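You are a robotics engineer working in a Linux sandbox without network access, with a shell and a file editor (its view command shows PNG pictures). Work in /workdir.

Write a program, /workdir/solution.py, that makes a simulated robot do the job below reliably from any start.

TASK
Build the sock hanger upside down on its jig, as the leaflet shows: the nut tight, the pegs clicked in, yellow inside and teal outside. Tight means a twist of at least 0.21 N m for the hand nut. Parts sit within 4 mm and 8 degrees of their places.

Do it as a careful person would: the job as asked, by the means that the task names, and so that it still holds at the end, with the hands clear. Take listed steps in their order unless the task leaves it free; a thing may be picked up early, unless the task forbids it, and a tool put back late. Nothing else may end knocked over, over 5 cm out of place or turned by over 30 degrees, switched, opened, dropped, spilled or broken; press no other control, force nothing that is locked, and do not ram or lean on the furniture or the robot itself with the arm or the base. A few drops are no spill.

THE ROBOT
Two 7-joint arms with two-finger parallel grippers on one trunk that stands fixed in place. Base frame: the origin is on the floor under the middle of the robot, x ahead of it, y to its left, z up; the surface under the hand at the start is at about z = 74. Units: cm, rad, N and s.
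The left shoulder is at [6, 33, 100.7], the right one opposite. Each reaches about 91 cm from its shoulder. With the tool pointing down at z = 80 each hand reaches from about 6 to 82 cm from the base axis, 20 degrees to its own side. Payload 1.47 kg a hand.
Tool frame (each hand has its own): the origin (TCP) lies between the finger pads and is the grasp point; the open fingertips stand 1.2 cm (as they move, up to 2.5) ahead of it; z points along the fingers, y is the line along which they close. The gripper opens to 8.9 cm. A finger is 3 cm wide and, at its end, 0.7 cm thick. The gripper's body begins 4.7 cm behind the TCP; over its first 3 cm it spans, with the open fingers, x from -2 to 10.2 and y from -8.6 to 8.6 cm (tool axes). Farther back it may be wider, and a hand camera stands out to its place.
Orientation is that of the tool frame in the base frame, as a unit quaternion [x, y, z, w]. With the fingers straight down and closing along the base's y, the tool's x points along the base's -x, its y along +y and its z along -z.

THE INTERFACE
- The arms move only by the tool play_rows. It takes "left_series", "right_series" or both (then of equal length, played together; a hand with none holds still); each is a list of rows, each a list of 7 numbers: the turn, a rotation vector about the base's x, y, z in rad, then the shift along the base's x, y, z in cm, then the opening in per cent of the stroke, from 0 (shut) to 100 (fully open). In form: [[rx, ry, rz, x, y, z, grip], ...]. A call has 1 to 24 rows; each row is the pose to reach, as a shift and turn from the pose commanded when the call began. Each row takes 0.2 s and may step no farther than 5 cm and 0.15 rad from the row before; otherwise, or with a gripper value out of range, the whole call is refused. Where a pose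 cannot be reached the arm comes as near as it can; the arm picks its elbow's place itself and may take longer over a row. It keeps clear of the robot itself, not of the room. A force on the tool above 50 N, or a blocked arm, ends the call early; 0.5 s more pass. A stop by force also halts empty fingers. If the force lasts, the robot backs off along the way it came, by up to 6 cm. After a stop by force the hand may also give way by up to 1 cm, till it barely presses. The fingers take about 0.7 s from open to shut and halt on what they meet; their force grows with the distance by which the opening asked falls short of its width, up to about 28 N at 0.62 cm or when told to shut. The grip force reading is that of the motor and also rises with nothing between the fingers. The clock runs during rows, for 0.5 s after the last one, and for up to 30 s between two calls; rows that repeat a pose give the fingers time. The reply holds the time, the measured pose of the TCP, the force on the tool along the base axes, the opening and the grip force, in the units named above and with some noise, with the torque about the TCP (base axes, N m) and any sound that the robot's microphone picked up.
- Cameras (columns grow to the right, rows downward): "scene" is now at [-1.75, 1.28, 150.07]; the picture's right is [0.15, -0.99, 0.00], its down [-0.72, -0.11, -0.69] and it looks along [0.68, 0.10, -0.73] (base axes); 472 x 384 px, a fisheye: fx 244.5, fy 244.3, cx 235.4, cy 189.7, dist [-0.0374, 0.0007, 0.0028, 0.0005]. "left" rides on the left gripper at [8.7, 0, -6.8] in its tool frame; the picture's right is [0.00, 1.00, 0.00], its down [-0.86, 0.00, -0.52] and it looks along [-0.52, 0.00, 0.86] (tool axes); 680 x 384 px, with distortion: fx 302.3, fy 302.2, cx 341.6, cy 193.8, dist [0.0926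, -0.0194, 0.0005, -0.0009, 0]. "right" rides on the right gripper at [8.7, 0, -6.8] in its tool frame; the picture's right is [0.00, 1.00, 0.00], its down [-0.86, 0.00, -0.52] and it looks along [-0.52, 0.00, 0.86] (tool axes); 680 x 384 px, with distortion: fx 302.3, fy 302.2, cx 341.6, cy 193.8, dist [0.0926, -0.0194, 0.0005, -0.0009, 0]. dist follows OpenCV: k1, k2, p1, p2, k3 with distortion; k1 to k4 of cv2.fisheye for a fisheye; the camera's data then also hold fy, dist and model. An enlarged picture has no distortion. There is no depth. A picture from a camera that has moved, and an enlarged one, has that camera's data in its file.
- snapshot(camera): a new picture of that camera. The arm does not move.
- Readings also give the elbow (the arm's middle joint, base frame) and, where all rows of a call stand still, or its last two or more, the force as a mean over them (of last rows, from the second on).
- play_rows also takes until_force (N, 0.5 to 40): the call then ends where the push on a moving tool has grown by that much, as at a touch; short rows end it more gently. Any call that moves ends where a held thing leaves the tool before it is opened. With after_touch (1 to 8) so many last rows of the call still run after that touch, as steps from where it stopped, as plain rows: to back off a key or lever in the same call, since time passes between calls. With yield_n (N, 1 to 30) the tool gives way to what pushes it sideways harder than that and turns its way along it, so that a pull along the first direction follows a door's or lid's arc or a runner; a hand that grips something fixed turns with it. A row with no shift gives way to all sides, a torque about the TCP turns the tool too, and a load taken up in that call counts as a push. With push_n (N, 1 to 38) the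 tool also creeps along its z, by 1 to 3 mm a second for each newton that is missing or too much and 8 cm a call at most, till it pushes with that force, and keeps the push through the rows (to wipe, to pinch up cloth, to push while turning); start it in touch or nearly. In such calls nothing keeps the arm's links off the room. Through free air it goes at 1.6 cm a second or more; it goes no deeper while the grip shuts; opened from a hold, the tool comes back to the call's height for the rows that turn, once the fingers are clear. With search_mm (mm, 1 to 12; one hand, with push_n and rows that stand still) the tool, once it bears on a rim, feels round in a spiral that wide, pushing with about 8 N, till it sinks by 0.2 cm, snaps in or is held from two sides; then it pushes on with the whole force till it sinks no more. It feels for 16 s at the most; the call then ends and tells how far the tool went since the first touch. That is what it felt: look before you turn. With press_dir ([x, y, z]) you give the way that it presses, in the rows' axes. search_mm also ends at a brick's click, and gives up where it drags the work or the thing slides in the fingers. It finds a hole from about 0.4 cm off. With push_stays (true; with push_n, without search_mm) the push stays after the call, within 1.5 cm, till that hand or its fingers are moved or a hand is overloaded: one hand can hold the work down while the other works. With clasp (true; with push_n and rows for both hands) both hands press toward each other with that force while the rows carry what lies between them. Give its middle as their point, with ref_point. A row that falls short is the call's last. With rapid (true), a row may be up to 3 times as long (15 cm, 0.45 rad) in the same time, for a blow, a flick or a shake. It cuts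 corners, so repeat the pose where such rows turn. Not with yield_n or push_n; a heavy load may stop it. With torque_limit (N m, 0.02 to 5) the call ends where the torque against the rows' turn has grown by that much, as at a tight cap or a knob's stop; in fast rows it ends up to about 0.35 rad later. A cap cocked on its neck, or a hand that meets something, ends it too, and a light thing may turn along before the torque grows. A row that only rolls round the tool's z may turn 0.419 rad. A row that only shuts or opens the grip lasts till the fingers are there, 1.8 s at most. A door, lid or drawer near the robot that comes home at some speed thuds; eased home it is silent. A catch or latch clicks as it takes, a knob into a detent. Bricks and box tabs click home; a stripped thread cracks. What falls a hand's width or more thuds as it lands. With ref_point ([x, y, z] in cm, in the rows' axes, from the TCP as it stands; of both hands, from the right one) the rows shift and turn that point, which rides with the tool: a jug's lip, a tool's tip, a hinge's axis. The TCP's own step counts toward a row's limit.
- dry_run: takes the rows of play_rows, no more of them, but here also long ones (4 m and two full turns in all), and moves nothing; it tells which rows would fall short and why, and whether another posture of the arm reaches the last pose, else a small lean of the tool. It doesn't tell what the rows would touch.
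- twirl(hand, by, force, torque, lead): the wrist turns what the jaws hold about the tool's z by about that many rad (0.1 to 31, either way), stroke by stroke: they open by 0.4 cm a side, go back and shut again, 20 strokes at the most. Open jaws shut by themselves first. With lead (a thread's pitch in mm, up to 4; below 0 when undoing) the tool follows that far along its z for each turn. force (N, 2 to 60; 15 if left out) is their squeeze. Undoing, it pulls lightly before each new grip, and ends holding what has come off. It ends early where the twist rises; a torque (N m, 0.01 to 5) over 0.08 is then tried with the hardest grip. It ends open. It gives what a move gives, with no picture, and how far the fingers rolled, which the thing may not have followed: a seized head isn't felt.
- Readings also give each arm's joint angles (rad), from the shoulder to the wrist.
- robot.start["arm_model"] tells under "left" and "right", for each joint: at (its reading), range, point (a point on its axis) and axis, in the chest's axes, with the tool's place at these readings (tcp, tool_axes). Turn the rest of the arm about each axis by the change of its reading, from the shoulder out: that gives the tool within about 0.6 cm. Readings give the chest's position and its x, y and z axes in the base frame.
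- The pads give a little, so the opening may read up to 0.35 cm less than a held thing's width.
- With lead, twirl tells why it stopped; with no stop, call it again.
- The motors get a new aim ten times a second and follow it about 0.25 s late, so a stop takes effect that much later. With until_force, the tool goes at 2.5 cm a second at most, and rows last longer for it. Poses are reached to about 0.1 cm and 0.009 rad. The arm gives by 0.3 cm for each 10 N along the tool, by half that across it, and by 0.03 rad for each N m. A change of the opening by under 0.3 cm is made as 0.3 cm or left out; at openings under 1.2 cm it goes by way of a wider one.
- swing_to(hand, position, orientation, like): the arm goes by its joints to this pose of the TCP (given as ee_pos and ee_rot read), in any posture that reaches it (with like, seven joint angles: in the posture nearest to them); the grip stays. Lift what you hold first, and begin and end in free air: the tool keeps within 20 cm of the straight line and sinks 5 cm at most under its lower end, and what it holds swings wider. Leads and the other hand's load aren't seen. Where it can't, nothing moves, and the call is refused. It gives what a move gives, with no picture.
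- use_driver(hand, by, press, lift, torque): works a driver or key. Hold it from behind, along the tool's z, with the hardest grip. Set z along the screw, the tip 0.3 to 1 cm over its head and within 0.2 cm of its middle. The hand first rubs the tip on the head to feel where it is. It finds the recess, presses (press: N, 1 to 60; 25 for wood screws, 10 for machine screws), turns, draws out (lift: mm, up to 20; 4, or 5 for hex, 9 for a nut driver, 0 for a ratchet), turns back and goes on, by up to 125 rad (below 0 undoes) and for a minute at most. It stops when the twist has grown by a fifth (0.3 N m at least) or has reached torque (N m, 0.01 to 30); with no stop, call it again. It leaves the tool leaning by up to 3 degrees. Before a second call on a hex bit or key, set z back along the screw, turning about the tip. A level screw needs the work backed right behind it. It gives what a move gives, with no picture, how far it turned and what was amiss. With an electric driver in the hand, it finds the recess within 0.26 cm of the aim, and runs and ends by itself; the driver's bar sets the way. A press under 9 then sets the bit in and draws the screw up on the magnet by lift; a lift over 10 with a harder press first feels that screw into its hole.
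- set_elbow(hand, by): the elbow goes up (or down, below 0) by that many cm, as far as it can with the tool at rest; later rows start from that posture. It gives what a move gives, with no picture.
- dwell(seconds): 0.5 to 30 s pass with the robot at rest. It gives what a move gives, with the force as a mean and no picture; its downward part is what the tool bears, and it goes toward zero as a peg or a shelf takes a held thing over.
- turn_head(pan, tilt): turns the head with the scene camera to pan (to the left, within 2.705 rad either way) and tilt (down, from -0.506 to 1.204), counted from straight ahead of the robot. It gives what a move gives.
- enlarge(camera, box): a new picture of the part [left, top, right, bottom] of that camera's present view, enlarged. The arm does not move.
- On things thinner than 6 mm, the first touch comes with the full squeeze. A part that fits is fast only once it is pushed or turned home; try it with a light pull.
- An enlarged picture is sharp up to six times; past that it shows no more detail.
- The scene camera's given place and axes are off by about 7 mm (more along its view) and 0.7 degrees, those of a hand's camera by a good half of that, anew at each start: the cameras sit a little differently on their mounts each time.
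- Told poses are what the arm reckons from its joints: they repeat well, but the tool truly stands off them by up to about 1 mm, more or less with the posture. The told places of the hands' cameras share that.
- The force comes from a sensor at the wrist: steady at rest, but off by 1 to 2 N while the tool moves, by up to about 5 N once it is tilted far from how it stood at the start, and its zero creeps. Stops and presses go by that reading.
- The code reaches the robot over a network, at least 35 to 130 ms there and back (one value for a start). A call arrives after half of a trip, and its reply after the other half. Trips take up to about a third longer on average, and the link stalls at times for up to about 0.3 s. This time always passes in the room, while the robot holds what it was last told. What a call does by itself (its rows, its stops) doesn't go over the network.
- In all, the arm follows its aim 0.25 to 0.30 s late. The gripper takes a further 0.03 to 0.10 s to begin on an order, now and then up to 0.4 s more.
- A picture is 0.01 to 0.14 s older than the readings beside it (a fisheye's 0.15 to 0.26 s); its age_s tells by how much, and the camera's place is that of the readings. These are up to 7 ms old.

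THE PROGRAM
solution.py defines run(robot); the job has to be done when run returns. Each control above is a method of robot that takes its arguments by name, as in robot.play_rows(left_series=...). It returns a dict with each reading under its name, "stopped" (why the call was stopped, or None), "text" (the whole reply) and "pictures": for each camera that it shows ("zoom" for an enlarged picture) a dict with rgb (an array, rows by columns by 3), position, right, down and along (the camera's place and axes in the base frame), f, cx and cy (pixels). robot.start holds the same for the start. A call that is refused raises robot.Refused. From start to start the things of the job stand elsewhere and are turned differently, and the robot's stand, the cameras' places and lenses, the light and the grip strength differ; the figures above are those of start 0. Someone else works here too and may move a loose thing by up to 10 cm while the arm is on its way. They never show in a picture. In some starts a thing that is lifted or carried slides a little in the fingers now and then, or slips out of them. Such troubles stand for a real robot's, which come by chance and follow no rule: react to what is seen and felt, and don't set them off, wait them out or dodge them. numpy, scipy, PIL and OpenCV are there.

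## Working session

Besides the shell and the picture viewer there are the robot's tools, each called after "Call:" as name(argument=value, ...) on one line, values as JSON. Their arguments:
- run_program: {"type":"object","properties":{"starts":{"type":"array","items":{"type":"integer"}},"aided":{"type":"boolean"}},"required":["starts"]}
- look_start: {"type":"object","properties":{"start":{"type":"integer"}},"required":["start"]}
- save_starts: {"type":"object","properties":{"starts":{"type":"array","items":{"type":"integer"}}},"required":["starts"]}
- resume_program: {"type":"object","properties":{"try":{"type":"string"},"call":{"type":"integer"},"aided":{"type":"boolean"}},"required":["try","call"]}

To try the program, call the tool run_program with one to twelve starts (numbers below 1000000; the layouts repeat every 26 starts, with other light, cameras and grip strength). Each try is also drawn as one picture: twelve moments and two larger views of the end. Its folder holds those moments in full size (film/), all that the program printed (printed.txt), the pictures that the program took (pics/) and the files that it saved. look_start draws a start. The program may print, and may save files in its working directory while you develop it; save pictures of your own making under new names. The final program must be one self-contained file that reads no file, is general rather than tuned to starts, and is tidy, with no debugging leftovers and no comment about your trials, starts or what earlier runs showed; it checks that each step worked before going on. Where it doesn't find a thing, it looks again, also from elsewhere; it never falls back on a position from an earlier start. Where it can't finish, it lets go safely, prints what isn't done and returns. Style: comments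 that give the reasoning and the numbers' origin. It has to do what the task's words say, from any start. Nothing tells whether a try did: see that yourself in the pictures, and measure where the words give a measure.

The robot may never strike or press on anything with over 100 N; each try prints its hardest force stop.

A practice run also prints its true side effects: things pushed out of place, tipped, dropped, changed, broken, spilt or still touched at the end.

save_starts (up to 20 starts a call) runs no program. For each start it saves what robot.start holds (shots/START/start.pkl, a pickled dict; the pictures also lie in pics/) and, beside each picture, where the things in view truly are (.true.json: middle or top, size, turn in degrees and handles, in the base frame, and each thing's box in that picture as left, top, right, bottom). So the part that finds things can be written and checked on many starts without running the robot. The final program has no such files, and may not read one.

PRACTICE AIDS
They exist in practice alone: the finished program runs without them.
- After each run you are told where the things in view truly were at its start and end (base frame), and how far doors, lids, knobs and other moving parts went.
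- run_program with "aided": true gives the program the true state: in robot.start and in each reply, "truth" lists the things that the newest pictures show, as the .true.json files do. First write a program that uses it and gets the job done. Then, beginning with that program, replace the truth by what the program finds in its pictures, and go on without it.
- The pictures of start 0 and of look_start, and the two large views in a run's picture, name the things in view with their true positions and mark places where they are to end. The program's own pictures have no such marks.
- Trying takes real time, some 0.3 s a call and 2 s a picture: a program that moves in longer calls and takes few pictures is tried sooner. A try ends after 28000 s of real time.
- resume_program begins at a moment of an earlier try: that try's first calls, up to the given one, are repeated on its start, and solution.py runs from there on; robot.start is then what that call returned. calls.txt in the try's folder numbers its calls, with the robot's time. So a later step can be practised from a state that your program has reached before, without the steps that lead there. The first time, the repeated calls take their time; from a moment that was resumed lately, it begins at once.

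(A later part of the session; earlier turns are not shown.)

Call:
run_program(starts=[137,139,140,141,146,147,151,152,155,130,131,133], aided=true)

```text
start 137: the program ran to its end; ended at 1560 s after 857 calls; force stops 0; side effects: none; picture: runs/033_start137/film.png
truly, at the start (base frame, cm): hanger arm middle [58.7, 28.4, 74.7], turned -74.0 degrees; hanger arm middle [49.6, 12.4, 74.7], turned -70.0 degrees; hanger arm middle [80.3, 29.7, 74.7], turned -55.0 degrees; hanger arm middle [66.5, 33.7, 74.7], turned -82.0 degrees; hanger arm middle [78.8, 15.1, 74.7], turned -123.0 degrees; hanger arm middle [63.9, 13.9, 74.7], turned -28.0 degrees; locking disc middle [73.8, -23.6, 74.8], turned 172.0 degrees; hand nut middle [56.3, -42.3, 74.7], turned 57.0 degrees; yellow swivel peg middle [46.9, -26.8, 78.3], turned -76.0 degrees; yellow swivel peg middle [48.0, -31.2, 78.3], turned -76.0 degrees; yellow swivel peg middle [49.1, -35.6, 78.3], turned -76.0 degrees; yellow swivel peg middle [51.0, -25.8, 78.3], turned -76.0 degrees; yellow swivel peg middle [52.1, -30.2, 78.3], turned -76.0 degrees; yellow swivel peg middle [53.2, -34.5, 78.3], turned -76.0 degrees; teal swivel peg middle [55.1, -24.8, 78.3], turned -76.0 degrees; teal swivel peg middle [56.2, -29.1, 78.3], turned -76.0 degrees
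truly, at the end (base frame, cm): hanger arm middle [68.4, -10.7, 82.4], turned -32.0 degrees; hanger arm middle [53.1, -10.2, 82.4], turned -150.0 degrees; hanger arm middle [53.3, -1.5, 82.4], turned 150.0 degrees; hanger arm middle [60.5, -14.8, 82.4], turned -92.0 degrees; hanger arm middle [61.0, 2.8, 82.4], turned 90.0 degrees; hanger arm middle [68.6, -1.8, 82.4], turned 29.0 degrees; locking disc middle [61.0, -6.0, 83.9], turned 179.0 degrees; hand nut middle [60.9, -6.0, 85.4], turned 79.0 degrees; yellow swivel peg middle [68.1, -10.5, 85.9], turned -32.0 degrees; yellow swivel peg middle [61.0, 2.5, 85.9], turned -91.0 degrees; yellow swivel peg middle [53.4, -10.1, 85.9], turned 29.0 degrees; yellow swivel peg middle [68.3, -2.0, 85.9], turned -152.0 degrees; yellow swivel peg middle [60.5, -14.5, 85.9], turned -3.0 degrees; yellow swivel peg middle [53.6, -1.6, 85.9], turned -31.0 degrees; teal swivel peg middle [73.6, 0.9, 85.9], turned -151.0 degrees; teal swivel peg middle [61.0, 8.5, 85.9], turned -92.0 degrees
! drop bar 4 call 52 [18. 33. 82.] [([19.1, 35.1, 74.7], -74.0, 180)]
Trouble: left the tool
! drop disc 1 call 180 [ 3. -2. 93.] [([8.0, -9.4, 83.2], 179.0, 10)]
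Trouble: left the tool
Trouble: the disc was not taken: the fingers met something on their way
Trouble: the disc was not taken: the fingers met something on their way
Trouble: the disc was not taken: the fingers met something on their way
Trouble: the disc was not taken: the fingers met something on their way
! drop yellow peg 5 call 343 [ -0. -15.  93.] [([-0.2, -19.5, 76.2], -87.0, 90)]
Trouble: left the tool
! drop teal peg 3 call 579 [  0. -26.  99.] []
Trouble: left the tool
Trouble: the teal peg was not taken: the fingers closed to 1.8 cm
Trouble: the teal peg was not taken: the fingers closed to 1.8 cm
Trouble: the teal peg was not taken: the fingers closed to 1.8 cm
Trouble: the teal peg was not taken: the fingers closed to 1.8 cm
Trouble: the teal peg was not taken: the fingers closed to 1.8 cm
Trouble: the teal peg was not taken: the fingers closed to 1.7 cm
Trouble: the teal peg was not taken: the fingers closed to 1.6 cm
! given up: no teal peg can be reached []
The sock hanger is built.

start 139: the program ran to its end; ended at 2960 s after 1841 calls; force stops 0; side effects: none; picture: runs/033_start139/film.png
truly, at the start (base frame, cm): hanger arm middle [35.3, 69.9, 74.7], turned -64.0 degrees; hanger arm middle [28.4, 75.0, 74.7], turned 98.0 degrees; hanger arm middle [42.5, 67.3, 74.7], turned 87.0 degrees; hanger arm middle [50.1, 63.6, 74.7], turned 130.0 degrees; hanger arm middle [66.2, 61.9, 74.7], turned -123.0 degrees; hanger arm middle [65.3, 37.6, 74.7], turned 81.0 degrees; locking disc middle [72.4, 8.1, 74.8], turned 38.0 degrees; hand nut middle [48.4, -2.3, 74.7], turned -35.0 degrees; yellow swivel peg middle [41.0, 23.4, 78.3], turned -109.0 degrees; yellow swivel peg middle [39.6, 19.1, 78.3], turned -109.0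 degrees; yellow swivel peg middle [38.2, 14.8, 78.3], turned -109.0 degrees; yellow swivel peg middle [45.0, 22.0, 78.3], turned -109.0 degrees; yellow swivel peg middle [43.6, 17.8, 78.3], turned -109.0 degrees; yellow swivel peg middle [42.2, 13.5, 78.3], turned -109.0 degrees; teal swivel peg middle [49.0, 20.7, 78.3], turned -109.0 degrees; teal swivel peg middle [47.6, 16.4, 78.3], turned -109.0 degrees
truly, at the end (base frame, cm): hanger arm middle [37.7, 35.6, 82.4], turned -158.0 degrees; hanger arm middle [39.0, 44.3, 82.4], turned 143.0 degrees; hanger arm middle [47.1, 47.7, 82.4], turned 84.0 degrees; hanger arm middle [54.4, 41.6, 82.4], turned 17.0 degrees; hanger arm middle [52.8, 33.3, 82.4], turned -39.0 degrees; hanger arm middle [44.8, 30.1, 82.4], turned -97.0 degrees; locking disc middle [46.0, 38.9, 83.9], turned 59.0 degrees; hand nut middle [46.0, 38.9, 85.4], turned -127.0 degrees; yellow swivel peg middle [39.3, 44.1, 85.9], turned -37.0 degrees; yellow swivel peg middle [37.4, -54.0, 74.8], turned -108.0 degrees; yellow swivel peg middle [52.5, 33.5, 85.9], turned -39.0 degrees; yellow swivel peg middle [47.1, 47.3, 85.9], turned -97.0 degrees; teal swivel peg middle [52.0, 20.8, 76.2], turned -53.0 degrees; teal swivel peg middle [57.1, 29.7, 85.9], turned 140.0 degrees; teal swivel peg middle [44.1, 24.5, 85.9], turned -97.0 degrees; battery cell middle [35.0, -84.5, 77.0], turned -90.0 degrees
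cm
Trouble: the teal peg was not taken: the fingers closed to 0.0 cm
Trouble: the teal peg was not taken: the fingers closed to 0.0 cm
Trouble: the teal peg was not taken: the fingers closed to 0.0 cm
Trouble: the teal peg was not taken: the fingers closed to 0.0 cm
Trouble: the teal peg was not taken: the fingers closed to 0.0 cm
Trouble: the teal peg was not taken: the fingers closed to 0.0 cm
Trouble: the teal peg was not taken: the fingers closed to 0.0 cm
Trouble: the teal peg was not taken: the fingers closed to 0.0 cm
Trouble: the teal peg was not taken: the fingers closed to 0.0 cm
Trouble: the teal peg was not taken: the fingers closed to 0.0 cm
Trouble: the teal peg was not taken: the fingers closed to 0.0 cm
Trouble: the teal peg was not taken: the fingers closed to 0.0 cm
Trouble: the teal peg was not taken: the fingers closed to 0.0 cm
Trouble: the teal peg was not taken: the fingers closed to 0.0 cm
Trouble: the teal peg was not taken: the fingers closed to 0.0 cm
Trouble: the teal peg was not taken: the fingers closed to 0.0 cm
Trouble: the teal peg was not taken: the fingers closed to 0.0 cm
Trouble: the teal peg was not taken: the fingers closed to 0.0 cm
Trouble: the teal peg was not taken: the fingers closed to 0.0 cm
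Trouble: the teal peg was not taken: the fingers closed to 0.0 cm
Trouble: the teal peg was not taken: the fingers closed to 0.0 cm
Trouble: the teal peg was not taken: the fingers closed to 0.0 cm
Trouble: the teal peg was not taken: the fingers closed to 0.0 cm
Trouble: the teal peg was not taken: the fingers closed to 0.0 cm
Trouble: the teal peg was not taken: the fingers closed to 0.0 cm
Trouble: the teal peg was not taken: the fingers closed to 0.0 cm
Trouble: the teal peg was not taken: the fingers closed to 0.0 cm
Trouble: the teal peg was not taken: the fingers closed to 0.0 cm
Trouble: the teal peg was not taken: the fingers closed to 0.0 cm
Trouble: the teal peg was not taken: the fingers closed to 0.0 cm
Trouble: the teal peg was not taken: the fingers closed to 0.0 cm
Trouble: the teal peg was not taken: the fingers closed to 0.0 cm
Trouble: the teal peg was not taken: the fingers closed to 0.0 cm
Trouble: the teal peg was not taken: the fingers closed to 0.0 cm
Trouble: the teal peg was not taken: the fingers closed to 0.0 cm
Trouble: the teal peg was not taken: the fingers closed to 0.0 cm
Not finished: the teal peg was not taken: the fingers closed to 0.0 cm. Still to be fitted: 1 x yellow peg, 1 x teal peg

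start 140: the program ran to its end; ended at 3800 s after 1888 calls; force stops 2, the hardest at 50 N; side effects: none; picture: runs/033_start140/film.png
truly, at the start (base frame, cm): hanger arm middle [34.6, 41.8, 74.7], turned 165.0 degrees; hanger arm middle [39.2, 28.8, 74.7], turned -4.0 degrees; hanger arm middle [62.2, 33.1, 74.7], turned -7.0 degrees; hanger arm middle [28.6, 29.3, 74.7], turned -98.0 degrees; hanger arm middle [49.8, 32.4, 74.7], turned 102.0 degrees; hanger arm middle [66.2, 20.5, 74.7], turned -175.0 degrees; locking disc middle [51.4, -38.1, 74.8], turned 146.0 degrees; hand nut middle [38.5, -35.3, 74.7], turned 14.0 degrees; yellow swivel peg middle [37.4, -12.4, 78.3], turned -115.0 degrees; yellow swivel peg middle [35.5, -16.5, 78.3], turned -115.0 degrees; yellow swivel peg middle [33.6, -20.6, 78.3], turned -115.0 degrees; yellow swivel peg middle [41.2, -14.1, 78.3], turned -115.0 degrees; yellow swivel peg middle [39.3, -18.2, 78.3], turned -115.0 degrees; yellow swivel peg middle [37.4, -22.3, 78.3], turned -115.0 degrees; teal swivel peg middle [45.0, -15.9, 78.3], turned -115.0 degrees; teal swivel peg middle [43.1, -20.0, 78.3], turned -115.0 degrees
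truly, at the end (base frame, cm): hanger arm middle [38.3, 8.4, 82.4], turned 151.0 degrees; hanger arm middle [53.4, -0.8, 82.4], turned -32.0 degrees; hanger arm middle [53.6, 8.2, 82.4], turned 29.0 degrees; hanger arm middle [45.4, -4.9, 82.4], turned -94.0 degrees; hanger arm middle [45.9, 12.7, 82.4], turned 92.0 degrees; hanger arm middle [38.2, -0.4, 82.4], turned -150.0 degrees; locking disc middle [46.0, 3.9, 83.9], turned -155.0 degrees; hand nut middle [45.9, 3.9, 85.4], turned 71.0 degrees; yellow swivel peg middle [38.6, 8.2, 85.9], turned -31.0 degrees; yellow swivel peg middle [38.5, -0.3, 85.9], turned -151.0 degrees; yellow swivel peg middle [53.3, 8.0, 85.9], turned -151.0 degrees; yellow swivel peg middle [45.9, 12.4, 85.9], turned -89.0 degrees; yellow swivel peg middle [54.8, -7.4, 74.6], turned -96.0 degrees; yellow swivel peg middle [53.1, -0.6, 85.9], turned -31.0 degrees; teal swivel peg middle [58.1, -13.0, 78.4], turned -57.0 degrees; teal swivel peg middle [45.7, 18.4, 85.9], turned -89.0 degrees
on their way
Trouble: the teal peg was not taken: the fingers met something on their way
Trouble: the teal peg was not taken: the fingers met something on their way
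Trouble: the teal peg was not taken: the fingers met something on their way
Trouble: the teal peg was not taken: the fingers met something on their way
Trouble: the teal peg was not taken: the fingers met something on their way
Trouble: the teal peg was not taken: the fingers met something on their way
Trouble: the teal peg was not taken: the fingers met something on their way
Trouble: the teal peg was not taken: the fingers met something on their way
Trouble: the teal peg was not taken: the fingers met something on their way
Trouble: the teal peg was not taken: the fingers met something on their way
Trouble: the teal peg was not taken: the fingers met something on their way
Trouble: the teal peg was not taken: the fingers met something on their way
Trouble: the teal peg was not taken: the fingers met something on their way
Trouble: the teal peg was not taken: the fingers met something on their way
Trouble: the teal peg was not taken: the fingers met something on their way
Trouble: the teal peg was not taken: the fingers met something on their way
Trouble: the teal peg was not taken: the fingers met something on their way
Trouble: the teal peg was not taken: the fingers met something on their way
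Trouble: the teal peg was not taken: the fingers met something on their way
Trouble: the teal peg was not taken: the fingers met something on their way
Trouble: the teal peg was not taken: the fingers met something on their way
Trouble: the teal peg was not taken: the fingers met something on their way
Trouble: the teal peg was not taken: the fingers met something on their way
Trouble: the teal peg was not taken: the fingers met something on their way
Trouble: the teal peg was not taken: the fingers met something on their way
Trouble: the teal peg was not taken: the fingers met something on their way
Trouble: the teal peg was not taken: the fingers met something on their way
Trouble: the teal peg was not taken: the fingers met something on their way
Trouble: the teal peg was not taken: the fingers met something on their way
Trouble: the teal peg was not taken: the fingers met something on their way
Trouble: the teal peg was not taken: the fingers met something on their way
Not finished: the teal peg was not taken: the fingers met something on their way. Still to be fitted: 1 x yellow peg, 1 x teal peg

start 141: the program ran to its end; ended at 1146 s after 652 calls; force stops 0; side effects: none; picture: runs/033_start141/film.png
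truly, at the start (base frame, cm): hanger arm middle [38.6, 23.2, 74.7], turned 92.0 degrees; hanger arm middle [46.5, 29.6, 74.7], turned 74.0 degrees; hanger arm middle [69.0, -3.1, 74.7], turned -84.0 degrees; hanger arm middle [56.2, 31.5, 74.7], turned -84.0 degrees; hanger arm middle [65.7, 14.6, 74.7], turned -25.0 degrees; hanger arm middle [71.4, 28.7, 74.7], turned 90.0 degrees; locking disc middle [67.2, -35.6, 74.8], turned 120.0 degrees; hand nut middle [52.0, -38.6, 74.7], turned 129.0 degrees; yellow swivel peg middle [38.3, -20.0, 78.3], turned -87.0 degrees; yellow swivel peg middle [38.5, -24.4, 78.3], turned -87.0 degrees; yellow swivel peg middle [38.8, -28.9, 78.3], turned -87.0 degrees; yellow swivel peg middle [42.5, -19.7, 78.3], turned -87.0 degrees; yellow swivel peg middle [42.7, -24.2, 78.3], turned -87.0 degrees; yellow swivel peg middle [43.0, -28.7, 78.3], turned -87.0 degrees; teal swivel peg middle [46.7, -19.5, 78.3], turned -87.0 degrees; teal swivel peg middle [46.9, -24.0, 78.3], turned -87.0 degrees
truly, at the end (base frame, cm): hanger arm middle [43.1, 3.3, 82.4], turned 152.0 degrees; hanger arm middle [50.7, 7.9, 82.4], turned 92.0 degrees; hanger arm middle [50.8, -9.8, 82.4], turned -92.0 degrees; hanger arm middle [43.4, -5.6, 82.4], turned -147.0 degrees; hanger arm middle [58.4, -5.6, 82.4], turned -34.0 degrees; hanger arm middle [58.6, 3.5, 82.4], turned 31.0 degrees; locking disc middle [51.0, -1.0, 83.9], turned 154.0 degrees; hand nut middle [50.9, -0.9, 85.4], turned 155.0 degrees; yellow swivel peg middle [43.7, -5.4, 85.9], turned -148.0 degrees; yellow swivel peg middle [50.7, 7.5, 85.9], turned -90.0 degrees; yellow swivel peg middle [50.8, -9.5, 85.9], turned -92.0 degrees; yellow swivel peg middle [43.4,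 3.2, 85.9], turned -30.0 degrees; yellow swivel peg middle [58.1, -5.4, 85.9], turned -33.0 degrees; yellow swivel peg middle [58.3, 3.3, 85.9], turned -150.0 degrees; teal swivel peg middle [50.6, 13.5, 85.9], turned -89.0 degrees; teal swivel peg middle [63.1, -8.8, 85.9], turned -33.0 degrees
! drop bar 2 call 83 [ 9. -6. 91.] [([20.7, 4.2, 74.6], 105.0, 90)]
Trouble: left the tool
! drop yellow peg 1 call 417 [ 0. -8. 96.] [([2.6, -9.4, 82.5], 94.0, 95)]
Trouble: left the tool
! drop teal peg 6 call 481 [  5. -12. 103.] []
Trouble: left the tool
The sock hanger is built.

start 146: the program ran to its end; ended at 1157 s after 775 calls; force stops 0; side effects: none; picture: runs/033_start146/film.png
truly, at the start (base frame, cm): hanger arm middle [35.5, 14.8, 74.7], turned -100.0 degrees; hanger arm middle [36.6, 35.0, 74.7], turned 135.0 degrees; hanger arm middle [47.6, 18.8, 74.7], turned 82.0 degrees; hanger arm middle [51.4, 22.6, 74.7], turned 89.0 degrees; hanger arm middle [64.5, 16.5, 74.7], turned -78.0 degrees; hanger arm middle [57.3, 20.2, 74.7], turned 77.0 degrees; locking disc middle [69.3, -50.6, 74.8], turned 65.0 degrees; hand nut middle [34.3, -46.6, 74.7], turned -47.0 degrees; yellow swivel peg middle [38.3, -25.3, 78.3], turned -104.0 degrees; yellow swivel peg middle [37.2, -29.7, 78.3], turned -104.0 degrees; yellow swivel peg middle [36.2, -34.1, 78.3], turned -104.0 degrees; yellow swivel peg middle [42.4, -26.3, 78.3], turned -104.0 degrees; yellow swivel peg middle [41.3, -30.7, 78.3], turned -104.0 degrees; yellow swivel peg middle [40.2, -35.0, 78.3], turned -104.0 degrees; teal swivel peg middle [46.5, -27.3, 78.3], turned -104.0 degrees; teal swivel peg middle [45.4, -31.7, 78.3], turned -104.0 degrees
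truly, at the end (base frame, cm): hanger arm middle [42.5, -8.7, 82.4], turned -162.0 degrees; hanger arm middle [44.2, -0.1, 82.4], turned 140.0 degrees; hanger arm middle [59.4, -3.4, 82.4], turned 16.0 degrees; hanger arm middle [57.3, -12.0, 82.4], turned -44.0 degrees; hanger arm middle [48.9, -14.6, 82.4], turned -104.0 degrees; hanger arm middle [52.6, 2.7, 82.4], turned 79.0 degrees; locking disc middle [51.0, -6.0, 83.9], turned 82.0 degrees; hand nut middle [50.9, -5.9, 85.4], turned 5.0 degrees; yellow swivel peg middle [42.8, -8.6, 85.9], turned -162.0 degrees; yellow swivel peg middle [44.5, -0.4, 85.9], turned -43.0 degrees; yellow swivel peg middle [52.5, 2.4, 85.9], turned -101.0 degrees; yellow swivel peg middle [49.0, -14.3, 85.9], turned -101.0 degrees; yellow swivel peg middle [59.0, -3.5, 85.9], turned -164.0 degrees; yellow swivel peg middle [57.1, -11.7, 85.9], turned -42.0 degrees; teal swivel peg middle [37.1, -10.5, 85.9], turned -162.0 degrees; teal swivel peg middle [39.9, 3.5, 85.9], turned -41.0 degrees
! drop bar 6 call 25 [ 0.  7. 91.] []
Trouble: left the tool
! drop disc 1 call 129 [ 17. -30.  83.] [([18.4, -39.6, 74.8], 68.0, 0)]
Trouble: left the tool
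! drop nut 1 call 157 [ -9. -34.  87.] [([-13.9, -38.6, 74.7], -39.0, 0)]
Trouble: left the tool
! drop yellow peg 3 call 321 [  3. -12.  94.] [([6.9, -12.5, 74.6], -132.0, 90)]
Trouble: left the tool
! drop teal peg 2 call 510 [ -2. -14.  96.] []
Trouble: left the tool
Trouble: no free way
Trouble: no free way
Trouble: no free way
Trouble: no free way
Trouble: no free way
Trouble: no free way
Trouble: no free way
Trouble: no free way
Trouble: no free way
Trouble: no free way
Trouble: no free way
Trouble: no free way
Trouble: no free way
Trouble: no free way
Trouble: no free way
Trouble: no free way
Trouble: no free way
Trouble: no free way
Trouble: no free way
Trouble: no free way
Trouble: no free way
Trouble: no free way
Trouble: no free way
Trouble: no free way
Trouble: no free way
Trouble: no free way
Trouble: no free way
Trouble: no free way
Trouble: no free way
Trouble: no free way
Trouble: no free way
Trouble: no free way
Trouble: no free way
Trouble: no free way
Trouble: no free way
Trouble: no free way
Trouble: no free way
Trouble: no free way
Trouble: no free way
Trouble: no free way
Trouble: no free way
Trouble: no free way
Trouble: no free way
Trouble: no free way
Trouble: no free way
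Trouble: no free way
Trouble: no free way
Trouble: no free way
Trouble: no free way
Trouble: no free way
Trouble: no free way
Trouble: no free way
Trouble: no free way
Trouble: no free way
Trouble: no free way
Not finished: no free way. Still to be fitted: 1 x teal peg

start 147: the program ran to its end; ended at 1547 s after 834 calls; force stops 0; side effects: none; picture: runs/033_start147/film.png
truly, at the start (base frame, cm): hanger arm middle [57.2, 42.4, 74.7], turned -61.0 degrees; hanger arm middle [35.6, 33.5, 74.7], turned 110.0 degrees; hanger arm middle [72.3, 37.9, 74.7], turned 124.0 degrees; hanger arm middle [47.9, 28.9, 74.7], turned 25.0 degrees; hanger arm middle [37.1, 48.8, 74.7], turned 66.0 degrees; hanger arm middle [69.8, 18.0, 74.7], turned -70.0 degrees; locking disc middle [67.1, -12.6, 74.8], turned -41.0 degrees; hand nut middle [69.0, -31.0, 74.7], turned 176.0 degrees; yellow swivel peg middle [37.7, -6.2, 78.3], turned -96.0 degrees; yellow swivel peg middle [37.2, -10.7, 78.3], turned -96.0 degrees; yellow swivel peg middle [36.8, -15.2, 78.3], turned -96.0 degrees; yellow swivel peg middle [41.8, -6.6, 78.3], turned -96.0 degrees; yellow swivel peg middle [41.4, -11.1, 78.3], turned -96.0 degrees; yellow swivel peg middle [41.0, -15.6, 78.3], turned -96.0 degrees; teal swivel peg middle [46.0, -7.0, 78.3], turned -96.0 degrees; teal swivel peg middle [45.6, -11.5, 78.3], turned -96.0 degrees
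truly, at the end (base frame, cm): hanger arm middle [51.0, 0.1, 82.4], turned -88.0 degrees; hanger arm middle [50.8, 17.8, 82.4], turned 92.0 degrees; hanger arm middle [58.5, 13.4, 82.4], turned 32.0 degrees; hanger arm middle [43.3, 4.5, 82.4], turned -149.0 degrees; hanger arm middle [43.2, 13.3, 82.4], turned 152.0 degrees; hanger arm middle [58.6, 4.5, 82.4], turned -29.0 degrees; locking disc middle [50.9, 9.0, 83.9], turned -47.0 degrees; hand nut middle [50.9, 9.0, 85.4], turned 15.0 degrees; yellow swivel peg middle [58.2, 13.3, 85.9], turned -149.0 degrees; yellow swivel peg middle [58.3, 4.7, 85.9], turned -27.0 degrees; yellow swivel peg middle [43.5, 13.2, 85.9], turned -30.0 degrees; yellow swivel peg middle [43.6, 4.7, 85.9], turned -150.0 degrees; yellow swivel peg middle [50.8, 17.5, 85.9], turned -89.0 degrees; yellow swivel peg middle [41.5, -16.0, 78.3], turned 16.0 degrees; teal swivel peg middle [46.3, -7.3, 78.3], turned -94.0 degrees; teal swivel peg middle [46.0, -11.8, 78.3], turned -94.0 degrees
! drop bar 5 call 41 [12.  9. 88.] []
Trouble: left the tool
Trouble: the bar was not taken: the fingers met something on their way
Trouble: the bar was not taken: the fingers closed to 0.0 cm
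! drop disc 1 call 185 [ 11. -13.  88.] [([15.4, -22.6, 74.8], -44.0, 0)]
Trouble: left the tool
! drop nut 1 call 215 [ 7. -8. 90.] [([11.2, -13.2, 74.7], 20.0, 180)]
Trouble: left the tool
! drop yellow peg 3 call 382 [ -8. -19.  91.] []
Trouble: left the tool
Trouble: the yellow peg was not taken: the fingers closed to 0.0 cm
Trouble: a pose is out of reach
Trouble: a pose is out of reach
Trouble: a pose is out of reach
Trouble: a pose is out of reach
Trouble: a pose is out of reach
Trouble: a pose is out of reach
Trouble: a pose is out of reach
Trouble: a pose is out of reach
Trouble: a pose is out of reach
Trouble: a pose is out of reach
Trouble: a pose is out of reach
Trouble: a pose is out of reach
Trouble: a pose is out of reach
Trouble: a pose is out of reach
Trouble: a pose is out of reach
Trouble: a pose is out of reach
Trouble: a pose is out of reach
Trouble: a pose is out of reach
Trouble: a pose is out of reach
Trouble: a pose is out of reach
Trouble: a pose is out of reach
Trouble: a pose is out of reach
Trouble: a pose is out of reach
Trouble: a pose is out of reach
Trouble: a pose is out of reach
Trouble: a pose is out of reach
Trouble: a pose is out of reach
Trouble: a pose is out of reach
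Trouble: a pose is out of reach
Trouble: a pose is out of reach
Trouble: a pose is out of reach
Trouble: a pose is out of reach
Trouble: a pose is out of reach
Trouble: a pose is out of reach
Trouble: a pose is out of reach
Trouble: a pose is out of reach
Trouble: a pose is out of reach
Trouble: a pose is out of reach
Trouble: a pose is out of reach
Trouble: a pose is out of reach
Trouble: a pose is out of reach
Trouble: a pose is out of reach
Trouble: a pose is out of reach
Trouble: a pose is out of reach
Trouble: a pose is out of reach
Trouble: a pose is out of reach
Trouble: a pose is out of reach
Trouble: a pose is out of reach
Trouble: a pose is out of reach
Trouble: a pose is out of reach
Trouble: a pose is out of reach
Trouble: a pose is out of reach
Trouble: a pose is out of reach
Not finished: a pose is out of reach. Still to be fitted: 1 x yellow peg, 6 x teal peg

start 151: the program ran to its end; ended at 2270 s after 1294 calls; force stops 1, the hardest at 53 N; side effects: none; picture: runs/033_start151/film.png
truly, at the start (base frame, cm): hanger arm middle [52.2, 7.8, 74.7], turned 113.0 degrees; hanger arm middle [53.2, 26.3, 74.7], turned -107.0 degrees; hanger arm middle [62.3, 19.4, 74.7], turned 77.0 degrees; hanger arm middle [69.5, 5.6, 74.7], turned 3.0 degrees; hanger arm middle [44.1, 13.7, 74.7], turned 96.0 degrees; hanger arm middle [76.2, 18.5, 74.7], turned -15.0 degrees; locking disc middle [79.3, -53.5, 74.8], turned 50.0 degrees; hand nut middle [70.0, -40.6, 74.7], turned -83.0 degrees; yellow swivel peg middle [51.6, -33.3, 78.3], turned -110.0 degrees; yellow swivel peg middle [50.1, -37.6, 78.3], turned -110.0 degrees; yellow swivel peg middle [48.6, -41.8, 78.3], turned -110.0 degrees; yellow swivel peg middle [55.6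, -34.8, 78.3], turned -110.0 degrees; yellow swivel peg middle [54.1, -39.0, 78.3], turned -110.0 degrees; yellow swivel peg middle [52.5, -43.2, 78.3], turned -110.0 degrees; teal swivel peg middle [59.5, -36.2, 78.3], turned -110.0 degrees; teal swivel peg middle [58.0, -40.4, 78.3], turned -110.0 degrees
truly, at the end (base frame, cm): hanger arm middle [58.3, -19.6, 82.4], turned -107.0 degrees; hanger arm middle [54.9, -4.5, 82.4], turned 133.0 degrees; hanger arm middle [52.3, -13.2, 82.4], turned -165.0 degrees; hanger arm middle [63.9, -2.7, 82.4], turned 70.0 degrees; hanger arm middle [69.5, -9.1, 82.4], turned 13.0 degrees; hanger arm middle [66.8, -17.7, 82.4], turned -48.0 degrees; locking disc middle [61.0, -11.1, 83.9], turned 63.0 degrees; hand nut middle [60.9, -11.1, 85.4], turned -82.0 degrees; yellow swivel peg middle [58.4, -19.2, 85.9], turned -106.0 degrees; yellow swivel peg middle [52.6, -13.1, 85.9], turned -165.0 degrees; yellow swivel peg middle [55.1, -4.8, 85.9], turned -49.0 degrees; yellow swivel peg middle [69.2, -9.2, 85.9], turned -166.0 degrees; yellow swivel peg middle [66.6, -17.4, 85.9], turned -48.0 degrees; yellow swivel peg middle [63.7, -3.0, 85.9], turned 70.0 degrees; teal swivel peg middle [51.1, -0.5, 85.9], turned -47.0 degrees; teal swivel peg middle [46.9, -14.7, 85.9], turned -166.0 degrees
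! drop bar 5 call 49 [ 1. 26. 92.] [([5.9, 28.5, 74.6], 69.0, 90)]
Trouble: left the tool
solution.py:1041: RuntimeWarning: Mean of empty slice.
  return part.range < 45 and (tints[0] > 0.9).mean() < 0.25 and tints[1:].mean(1).reshape(2, 2).max(1).min() > 0.35
  ret = ret.dtype.type(ret / rcount)
! drop nut 1 call 228 [ 4. -9. 90.] [([5.8, -14.5, 74.7], -62.0, 0)]
Trouble: left the tool
! drop yellow peg 1 call 451 [ -5. -27. 103.] [([-8.5, -33.5, 78.5], -131.0, 22)]
Trouble: left the tool
Trouble: stopped in row 3 (right hand): the force on the tool passed its limit at 53 N (the readings are from after the stop); the commanded pose is now the measured one
Trouble: the socket is not where it should be
Trouble: the yellow peg was not taken: the fingers met something on their way
Trouble: no yellow peg is to be seen
! drop teal peg 6 call 774 [13. -1. 95.] [([-3.0, -22.7, 78.4], -119.0, 18), ([-5.9, -24.9, 78.4], -121.0, 18)]
Trouble: left the tool
Trouble: the teal peg was not taken: the fingers met something on their way
Trouble: the teal peg was not taken: the fingers closed to 0.0 cm
Trouble: the teal peg was not taken: the fingers met something on their way
Trouble: the teal peg was not taken: the fingers closed to 0.0 cm
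Trouble: the teal peg was not taken: the fingers closed to 0.0 cm
Trouble: the teal peg was not taken: the fingers closed to 0.0 cm
Trouble: the teal peg was not taken: the fingers closed to 0.0 cm
Trouble: the teal peg was not taken: the fingers closed to 0.0 cm
Trouble: the teal peg was not taken: the fingers closed to 0.0 cm
Trouble: the teal peg was not taken: the fingers closed to 0.0 cm
! given up: no teal peg can be reached []
The sock hanger is built.

start 152: the program ran to its end; ended at 2819 s after 636 calls; force stops 0; side effects: none; picture: runs/033_start152/film.png
truly, at the start (base frame, cm): hanger arm middle [34.3, 14.4, 74.7], turned 52.0 degrees; hanger arm middle [46.3, 15.1, 74.7], turned 105.0 degrees; hanger arm middle [41.6, 17.6, 74.7], turned 91.0 degrees; hanger arm middle [65.2, -9.1, 74.7], turned -116.0 degrees; hanger arm middle [57.2, 20.0, 74.7], turned 99.0 degrees; hanger arm middle [61.0, 7.3, 74.7], turned -155.0 degrees; locking disc middle [36.7, -58.4, 74.8], turned -70.0 degrees; hand nut middle [56.3, -52.8, 74.7], turned 162.0 degrees; yellow swivel peg middle [28.6, -30.5, 78.3], turned -89.0 degrees; yellow swivel peg middle [28.7, -35.0, 78.3], turned -89.0 degrees; yellow swivel peg middle [28.8, -39.5, 78.3], turned -89.0 degrees; yellow swivel peg middle [32.8, -30.4, 78.3], turned -89.0 degrees; yellow swivel peg middle [32.9, -34.9, 78.3], turned -89.0 degrees; yellow swivel peg middle [33.0, -39.4, 78.3], turned -89.0 degrees; teal swivel peg middle [37.0, -30.4, 78.3], turned -89.0 degrees; teal swivel peg middle [37.1, -34.9, 78.3], turned -89.0 degrees
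truly, at the end (base frame, cm): hanger arm middle [53.4, -15.5, 82.4], turned -31.0 degrees; hanger arm middle [45.6, -2.2, 82.4], turned 93.0 degrees; hanger arm middle [53.4, -6.4, 82.4], turned 32.0 degrees; hanger arm middle [38.1, -6.8, 82.4], turned 153.0 degrees; hanger arm middle [38.3, -15.6, 82.4], turned -147.0 degrees; hanger arm middle [46.1, -19.8, 82.4], turned -87.0 degrees; locking disc middle [45.9, -11.1, 83.9], turned -14.0 degrees; hand nut middle [45.9, -11.0, 85.4], turned 16.0 degrees; yellow swivel peg middle [45.6, -2.6, 85.9], turned -88.0 degrees; yellow swivel peg middle [53.1, -6.6, 85.9], turned 31.0 degrees; yellow swivel peg middle [34.0, -33.9, 76.4], turned -127.0 degrees; yellow swivel peg middle [38.4, -7.0, 85.9], turned -31.0 degrees; yellow swivel peg middle [53.1, -15.3, 85.9], turned -29.0 degrees; yellow swivel peg middle [38.6, -15.5, 85.9], turned -148.0 degrees; teal swivel peg middle [37.1, -34.8, 78.3], turned -89.0 degrees; teal swivel peg middle [37.2, -39.3, 78.3], turned -89.0 degrees
! drop bar 4 call 52 [12. 23. 85.] [([10.2, 28.3, 74.6], 52.0, 90)]
Trouble: left the tool
! drop nut 1 call 178 [ 5. -8. 90.] [([13.3, -14.7, 74.7], -12.0, 180)]
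Trouble: left the tool
! drop yellow peg 3 call 335 [ -5. -17.  95.] [([-12.0, -22.9, 76.4], -127.0, 95)]
Trouble: left the tool
Trouble: a pose is out of reach
Trouble: a pose is out of reach
Trouble: a pose is out of reach
Trouble: a pose is out of reach
Trouble: a pose is out of reach
Trouble: a pose is out of reach
Trouble: a pose is out of reach
Trouble: a pose is out of reach
Trouble: a pose is out of reach
Trouble: a pose is out of reach
Trouble: a pose is out of reach
Trouble: a pose is out of reach
Trouble: a pose is out of reach
Trouble: a pose is out of reach
Trouble: a pose is out of reach
Trouble: a pose is out of reach
Trouble: a pose is out of reach
Trouble: a pose is out of reach
Trouble: a pose is out of reach
Trouble: a pose is out of reach
Trouble: a pose is out of reach
Trouble: a pose is out of reach
Trouble: a pose is out of reach
Trouble: a pose is out of reach
Trouble: a pose is out of reach
Trouble: a pose is out of reach
Trouble: a pose is out of reach
Trouble: a pose is out of reach
Trouble: a pose is out of reach
Trouble: a pose is out of reach
Trouble: a pose is out of reach
Trouble: a pose is out of reach
Trouble: a pose is out of reach
Trouble: a pose is out of reach
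Trouble: a pose is out of reach
Trouble: a pose is out of reach
Trouble: a pose is out of reach
Trouble: a pose is out of reach
Trouble: a pose is out of reach
Trouble: a pose is out of reach
Trouble: a pose is out of reach
Trouble: a pose is out of reach
Trouble: a pose is out of reach
Trouble: a pose is out of reach
Trouble: a pose is out of reach
Trouble: a pose is out of reach
Trouble: a pose is out of reach
Trouble: a pose is out of reach
Trouble: a pose is out of reach
Trouble: a pose is out of reach
Trouble: a pose is out of reach
Trouble: a pose is out of reach
Trouble: a pose is out of reach
Trouble: a pose is out of reach
Trouble: a pose is out of reach
Trouble: a pose is out of reach
Trouble: a pose is out of reach
Not finished: a pose is out of reach. Still to be fitted: 1 x yellow peg, 6 x teal peg

start 155: the program ran to its end; ended at 1738 s after 1019 calls; force stops 0; side effects: none; picture: runs/033_start155/film.png
truly, at the start (base frame, cm): hanger arm middle [65.6, 38.3, 74.7], turned -46.0 degrees; hanger arm middle [53.2, 36.6, 74.7], turned 113.0 degrees; hanger arm middle [31.8, 19.7, 74.7], turned -22.0 degrees; hanger arm middle [55.7, 22.9, 74.7], turned 141.0 degrees; hanger arm middle [40.0, 32.6, 74.7], turned 88.0 degrees; hanger arm middle [35.6, 42.4, 74.7], turned -178.0 degrees; locking disc middle [50.3, -38.8, 74.8], turned -35.0 degrees; hand nut middle [61.3, -7.4, 74.7], turned 173.0 degrees; yellow swivel peg middle [34.2, -19.0, 78.3], turned -90.0 degrees; yellow swivel peg middle [34.2, -23.5, 78.3], turned -90.0 degrees; yellow swivel peg middle [34.2, -28.0, 78.3], turned -90.0 degrees; yellow swivel peg middle [38.4, -19.0, 78.3], turned -90.0 degrees; yellow swivel peg middle [38.4, -23.5, 78.3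], turned -90.0 degrees; yellow swivel peg middle [38.4, -28.0, 78.3], turned -90.0 degrees; teal swivel peg middle [42.6, -19.0, 78.3], turned -90.0 degrees; teal swivel peg middle [42.6, -23.5, 78.3], turned -90.0 degrees
truly, at the end (base frame, cm): hanger arm middle [46.0, -4.8, 82.4], turned -90.0 degrees; hanger arm middle [53.7, 8.5, 82.4], turned 30.0 degrees; hanger arm middle [53.7, -0.4, 82.4], turned -30.0 degrees; hanger arm middle [38.4, 8.4, 82.4], turned 150.0 degrees; hanger arm middle [46.0, 12.9, 82.4], turned 90.0 degrees; hanger arm middle [38.4, -0.4, 82.4], turned -150.0 degrees; locking disc middle [46.0, 4.0, 83.9], turned 28.0 degrees; yellow swivel peg middle [34.2, -19.0, 78.3], turned -90.0 degrees; yellow swivel peg middle [34.2, -23.5, 78.3], turned -90.0 degrees; yellow swivel peg middle [34.2, -28.0, 78.3], turned -90.0 degrees; yellow swivel peg middle [38.4, -19.0, 78.3], turned -90.0 degrees; yellow swivel peg middle [38.4, -23.5, 78.3], turned -90.0 degrees; yellow swivel peg middle [38.4, -28.0, 78.3], turned -90.0 degrees; teal swivel peg middle [42.6, -19.0, 78.3], turned -90.0 degrees; teal swivel peg middle [42.6, -23.5, 78.3], turned -90.0 degrees; teal swivel peg middle [42.6, -28.0, 78.3], turned -90.0 degrees
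! drop bar 4 call 56 [-3. 24. 87.] [([-7.0, 29.4, 74.6], 167.0, 90)]
Trouble: left the tool
! drop nut 1 call 219 [13. -9. 89.] [([15.1, -11.7, 75.6], 159.0, 90)]
Trouble: left the tool
Trouble: the nut was not taken: the fingers closed to 1.4 cm
Trouble: the nut was not taken: the fingers closed to 1.4 cm
Trouble: the nut was not taken: the fingers closed to 1.4 cm
Trouble: the nut was not taken: the fingers closed to 1.4 cm
Trouble: the nut was not taken: the fingers closed to 1.4 cm
Trouble: the nut was not taken: the fingers closed to 1.4 cm
Trouble: the nut was not taken: the fingers closed to 1.4 cm
Trouble: the nut was not taken: the fingers closed to 1.4 cm
Trouble: the nut was not taken: the fingers closed to 1.4 cm
Trouble: the nut was not taken: the fingers closed to 1.4 cm
Trouble: the nut was not taken: the fingers closed to 1.4 cm
Trouble: the nut was not taken: the fingers closed to 1.4 cm
Not finished: no nut is to be seen. Still to be fitted: 1 x nut, 6 x yellow peg, 6 x teal peg

start 130: the program ran to its end; ended at 1052 s after 587 calls; force stops 0; side effects: none; picture: runs/033_start130/film.png
truly, at the start (base frame, cm): hanger arm middle [38.6, 21.5, 74.7], turned 85.0 degrees; hanger arm middle [47.0, 23.8, 74.7], turned -94.0 degrees; hanger arm middle [70.8, 32.1, 74.7], turned 86.0 degrees; hanger arm middle [52.3, 34.4, 74.7], turned 106.0 degrees; hanger arm middle [63.0, 35.4, 74.7], turned 103.0 degrees; hanger arm middle [58.3, 20.6, 74.7], turned 142.0 degrees; locking disc middle [80.6, -34.9, 74.8], turned 52.0 degrees; hand nut middle [63.2, -19.8, 74.7], turned -114.0 degrees; yellow swivel peg middle [42.6, -17.7, 78.3], turned -110.0 degrees; yellow swivel peg middle [41.0, -21.9, 78.3], turned -110.0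 degrees; yellow swivel peg middle [39.5, -26.1, 78.3], turned -110.0 degrees; yellow swivel peg middle [46.5, -19.1, 78.3], turned -110.0 degrees; yellow swivel peg middle [45.0, -23.3, 78.3], turned -110.0 degrees; yellow swivel peg middle [43.4, -27.6, 78.3], turned -110.0 degrees; teal swivel peg middle [50.5, -20.6, 78.3], turned -110.0 degrees; teal swivel peg middle [48.9, -24.8, 78.3], turned -110.0 degrees
truly, at the end (base frame, cm): hanger arm middle [51.7, 7.8, 82.4], turned 87.0 degrees; hanger arm middle [50.1, -9.8, 82.4], turned -96.0 degrees; hanger arm middle [58.0, -6.3, 82.4], turned -38.0 degrees; hanger arm middle [59.1, 2.5, 82.4], turned 23.0 degrees; hanger arm middle [43.0, -4.8, 82.4], turned -153.0 degrees; hanger arm middle [43.8, 4.0, 82.4], turned 146.0 degrees; locking disc middle [51.1, -1.0, 83.9], turned 83.0 degrees; hand nut middle [51.0, -1.0, 85.4], turned -92.0 degrees; yellow swivel peg middle [44.0, 3.8, 85.9], turned -36.0 degrees; yellow swivel peg middle [43.3, -4.7, 85.9], turned -154.0 degrees; yellow swivel peg middle [58.8, 2.4, 85.9], turned 24.0 degrees; yellow swivel peg middle [51.7, 7.4, 85.9], turned -94.0 degrees; yellow swivel peg middle [53.0, -15.5, 74.8], turned 149.0 degrees; yellow swivel peg middle [57.8, -6.1, 85.9], turned -33.0 degrees; teal swivel peg middle [64.3, 4.7, 85.9], turned -157.0 degrees; teal swivel peg middle [37.9, -7.4, 85.9], turned -154.0 degrees
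! drop bar 4 call 53 [-3. 14. 89.] [([-4.4, 22.6, 74.7], -53.0, 180)]
Trouble: left the tool
! drop yellow peg 3 call 333 [  1. -14.  93.] [([1.8, -14.5, 74.8], 149.0, 95)]
Trouble: left the tool
Trouble: no yellow peg can be reached
! drop teal peg 3 call 472 [  8. -17.  90.] []
Trouble: left the tool
Not finished: a peg sticks in its socket without a click. Still to be fitted: 1 x yellow peg, 1 x teal peg

start 131: the program ran to its end; ended at 2233 s after 1238 calls; force stops 0; side effects: none; picture: runs/033_start131/film.png
truly, at the start (base frame, cm): hanger arm middle [33.1, 18.4, 74.7], turned -118.0 degrees; hanger arm middle [68.1, 25.6, 74.7], turned 115.0 degrees; hanger arm middle [38.5, 37.1, 74.7], turned 39.0 degrees; hanger arm middle [48.5, 18.8, 74.7], turned 116.0 degrees; hanger arm middle [65.9, -16.5, 74.7], turned -86.0 degrees; hanger arm middle [47.8, 34.0, 74.7], turned 101.0 degrees; locking disc middle [56.5, -28.2, 74.8], turned 112.0 degrees; hand nut middle [62.4, -38.7, 74.7], turned -105.0 degrees; yellow swivel peg middle [33.4, -21.0, 78.3], turned -97.0 degrees; yellow swivel peg middle [32.8, -25.4, 78.3], turned -97.0 degrees; yellow swivel peg middle [32.3, -29.9, 78.3], turned -97.0 degrees; yellow swivel peg middle [37.6, -21.5, 78.3], turned -97.0 degrees; yellow swivel peg middle [37.0, -25.9, 78.3], turned -97.0 degrees; yellow swivel peg middle [36.4, -30.4, 78.3], turned -97.0 degrees; teal swivel peg middle [41.7, -22.0, 78.3], turned -97.0 degrees; teal swivel peg middle [41.2, -26.5, 78.3], turned -97.0 degrees
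truly, at the end (base frame, cm): hanger arm middle [38.4, -5.7, 82.4], turned -147.0 degrees; hanger arm middle [53.5, 3.4, 82.4], turned 31.0 degrees; hanger arm middle [53.6, -5.5, 82.4], turned -29.0 degrees; hanger arm middle [38.2, 3.1, 82.4], turned 153.0 degrees; hanger arm middle [46.1, -10.0, 82.4], turned -88.0 degrees; hanger arm middle [45.7, 7.7, 82.4], turned 93.0 degrees; locking disc middle [46.0, -1.1, 83.9], turned 142.0 degrees; hand nut middle [45.9, -1.1, 85.4], turned -41.0 degrees; yellow swivel peg middle [38.7, -5.5, 85.9], turned -148.0 degrees; yellow swivel peg middle [53.3, -5.3, 85.9], turned -29.0 degrees; yellow swivel peg middle [45.7, 7.4, 85.9], turned -90.0 degrees; yellow swivel peg middle [46.1, -9.6, 85.9], turned -87.0 degrees; yellow swivel peg middle [38.5, 3.0, 85.9], turned -32.0 degrees; yellow swivel peg middle [36.4, -30.5, 78.3], turned -97.0 degrees; teal swivel peg middle [40.6, -31.0, 78.3], turned -97.0 degrees; teal swivel peg middle [45.3, -27.0, 78.3], turned -97.0 degrees
! drop bar 1 call 106 [ 16. -13.  89.] [([23.2, -15.3, 74.7], -87.0, 180)]
Trouble: left the tool
Trouble: the bar was not taken: the fingers closed to 0.0 cm
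Trouble: the bar was not taken: the fingers closed to 0.0 cm
! drop yellow peg 2 call 367 [ -6. -25. 103.] []
Trouble: left the tool
Trouble: the yellow peg was not taken: the fingers closed to 0.0 cm
Trouble: the yellow peg was not taken: the fingers closed to 0.0 cm
Trouble: the yellow peg was not taken: the fingers closed to 0.0 cm
Trouble: the yellow peg was not taken: the fingers closed to 0.0 cm
Trouble: no free way
Trouble: no free way
Trouble: no free way
Trouble: the yellow peg was not taken: the fingers closed to 0.0 cm
Trouble: no free way
Trouble: no free way
Trouble: no free way
Trouble: no free way
Trouble: no free way
Trouble: no free way
Trouble: no free way
Trouble: no free way
Trouble: no free way
Trouble: no free way
Trouble: no free way
Trouble: no free way
Trouble: no free way
Trouble: no free way
Trouble: no free way
Trouble: no free way
Trouble: no free way
Trouble: no free way
Trouble: no free way
Trouble: no free way
Trouble: no free way
Trouble: no free way
Trouble: no free way
Trouble: no free way
Trouble: no free way
Trouble: no free way
Trouble: no free way
Trouble: no free way
Trouble: no free way
Trouble: no free way
Trouble: no free way
Trouble: no free way
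Trouble: no free way
Trouble: no free way
Trouble: no free way
Trouble: no free way
Trouble: no free way
Trouble: no free way
Trouble: no free way
Trouble: no free way
Trouble: no free way
Trouble: no free way
Trouble: no free way
Trouble: no free way
Trouble: no free way
Trouble: no free way
Trouble: no free way
Trouble: no free way
Not finished: no free way. Still to be fitted: 1 x yellow peg, 6 x teal peg

start 133: the program ran to its end; ended at 1297 s after 758 calls; force stops 0; side effects: none; picture: runs/033_start133/film.png
truly, at the start (base frame, cm): hanger arm middle [65.6, 21.0, 74.7], turned 81.0 degrees; hanger arm middle [31.8, 35.1, 74.7], turned -136.0 degrees; hanger arm middle [43.6, 14.8, 74.7], turned 63.0 degrees; hanger arm middle [52.4, 17.3, 74.7], turned 69.0 degrees; hanger arm middle [43.0, 29.9, 74.7], turned 61.0 degrees; hanger arm middle [28.0, 12.4, 74.7], turned 122.0 degrees; locking disc middle [41.0, -43.4, 74.8], turned 125.0 degrees; hand nut middle [24.8, -47.7, 74.7], turned 59.0 degrees; yellow swivel peg middle [28.0, -21.4, 78.3], turned -96.0 degrees; yellow swivel peg middle [27.6, -25.8, 78.3], turned -96.0 degrees; yellow swivel peg middle [27.1, -30.3, 78.3], turned -96.0 degrees; yellow swivel peg middle [32.2, -21.8, 78.3], turned -96.0 degrees; yellow swivel peg middle [31.7, -26.2, 78.3], turned -96.0 degrees; yellow swivel peg middle [31.3, -30.7, 78.3], turned -96.0 degrees; teal swivel peg middle [36.4, -22.2, 78.3], turned -96.0 degrees; teal swivel peg middle [35.9, -26.6, 78.3], turned -96.0 degrees
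truly, at the end (base frame, cm): hanger arm middle [41.4, -14.9, 82.4], turned -85.0 degrees; hanger arm middle [33.5, -10.8, 82.4], turned -147.0 degrees; hanger arm middle [40.4, 2.8, 82.4], turned 94.0 degrees; hanger arm middle [48.5, -10.4, 82.4], turned -30.0 degrees; hanger arm middle [48.3, -1.4, 82.4], turned 33.0 degrees; hanger arm middle [33.0, -2.1, 82.4], turned 155.0 degrees; locking disc middle [40.9, -6.1, 83.9], turned 176.0 degrees; hand nut middle [40.9, -6.1, 85.4], turned 146.0 degrees; yellow swivel peg middle [40.4, 2.5, 85.9], turned -88.0 degrees; yellow swivel peg middle [33.8, -10.6, 85.9], turned -148.0 degrees; yellow swivel peg middle [27.0, -30.0, 78.3], turned -84.0 degrees; yellow swivel peg middle [33.3, -2.3, 85.9], turned -29.0 degrees; yellow swivel peg middle [48.2, -10.2, 85.9], turned -29.0 degrees; yellow swivel peg middle [48.1, -1.5, 85.9], turned -147.0 degrees; teal swivel peg middle [36.4, -22.0, 78.3], turned -96.0 degrees; teal swivel peg middle [35.9, -26.5, 78.3], turned -96.0 degrees
! drop bar 4 call 56 [ 9. 18. 92.] [([9.7, 23.5, 74.6], 95.0, 90)]
Trouble: left the tool
! drop disc 1 call 251 [  4. -21.  89.] [([3.3, -30.7, 75.6], 141.0, 11)]
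Trouble: left the tool
Trouble: the disc was not taken: the fingers met something on their way
! drop yellow peg 1 call 469 [ -7. -19.  91.] []
Trouble: left the tool
Trouble: the robot refused a move: row 1 steps farther than a row can; nothing moved
Trouble: a pose is out of reach
Trouble: a pose is out of reach
Trouble: a pose is out of reach
Trouble: a pose is out of reach
Trouble: a pose is out of reach
Trouble: a pose is out of reach
Trouble: a pose is out of reach
Trouble: a pose is out of reach
Trouble: a pose is out of reach
Trouble: a pose is out of reach
Trouble: a pose is out of reach
Trouble: a pose is out of reach
Trouble: a pose is out of reach
Trouble: a pose is out of reach
Trouble: a pose is out of reach
Trouble: a pose is out of reach
Trouble: a pose is out of reach
Trouble: a pose is out of reach
Trouble: a pose is out of reach
Trouble: a pose is out of reach
Trouble: a pose is out of reach
Trouble: a pose is out of reach
Trouble: a pose is out of reach
Trouble: a pose is out of reach
Trouble: a pose is out of reach
Trouble: a pose is out of reach
Trouble: a pose is out of reach
Trouble: a pose is out of reach
Trouble: a pose is out of reach
Trouble: a pose is out of reach
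Trouble: a pose is out of reach
Trouble: a pose is out of reach
Trouble: a pose is out of reach
Trouble: a pose is out of reach
Trouble: a pose is out of reach
Trouble: a pose is out of reach
Trouble: a pose is out of reach
Trouble: a pose is out of reach
Trouble: a pose is out of reach
Trouble: a pose is out of reach
Trouble: a pose is out of reach
Trouble: a pose is out of reach
Trouble: a pose is out of reach
Trouble: a pose is out of reach
Trouble: a pose is out of reach
Trouble: a pose is out of reach
Trouble: a pose is out of reach
Trouble: a pose is out of reach
Trouble: a pose is out of reach
Trouble: a pose is out of reach
Trouble: a pose is out of reach
Trouble: a pose is out of reach
Trouble: a pose is out of reach
Trouble: a pose is out of reach
Trouble: a pose is out of reach
Not finished: a pose is out of reach. Still to be fitted: 1 x yellow peg, 6 x teal peg
```

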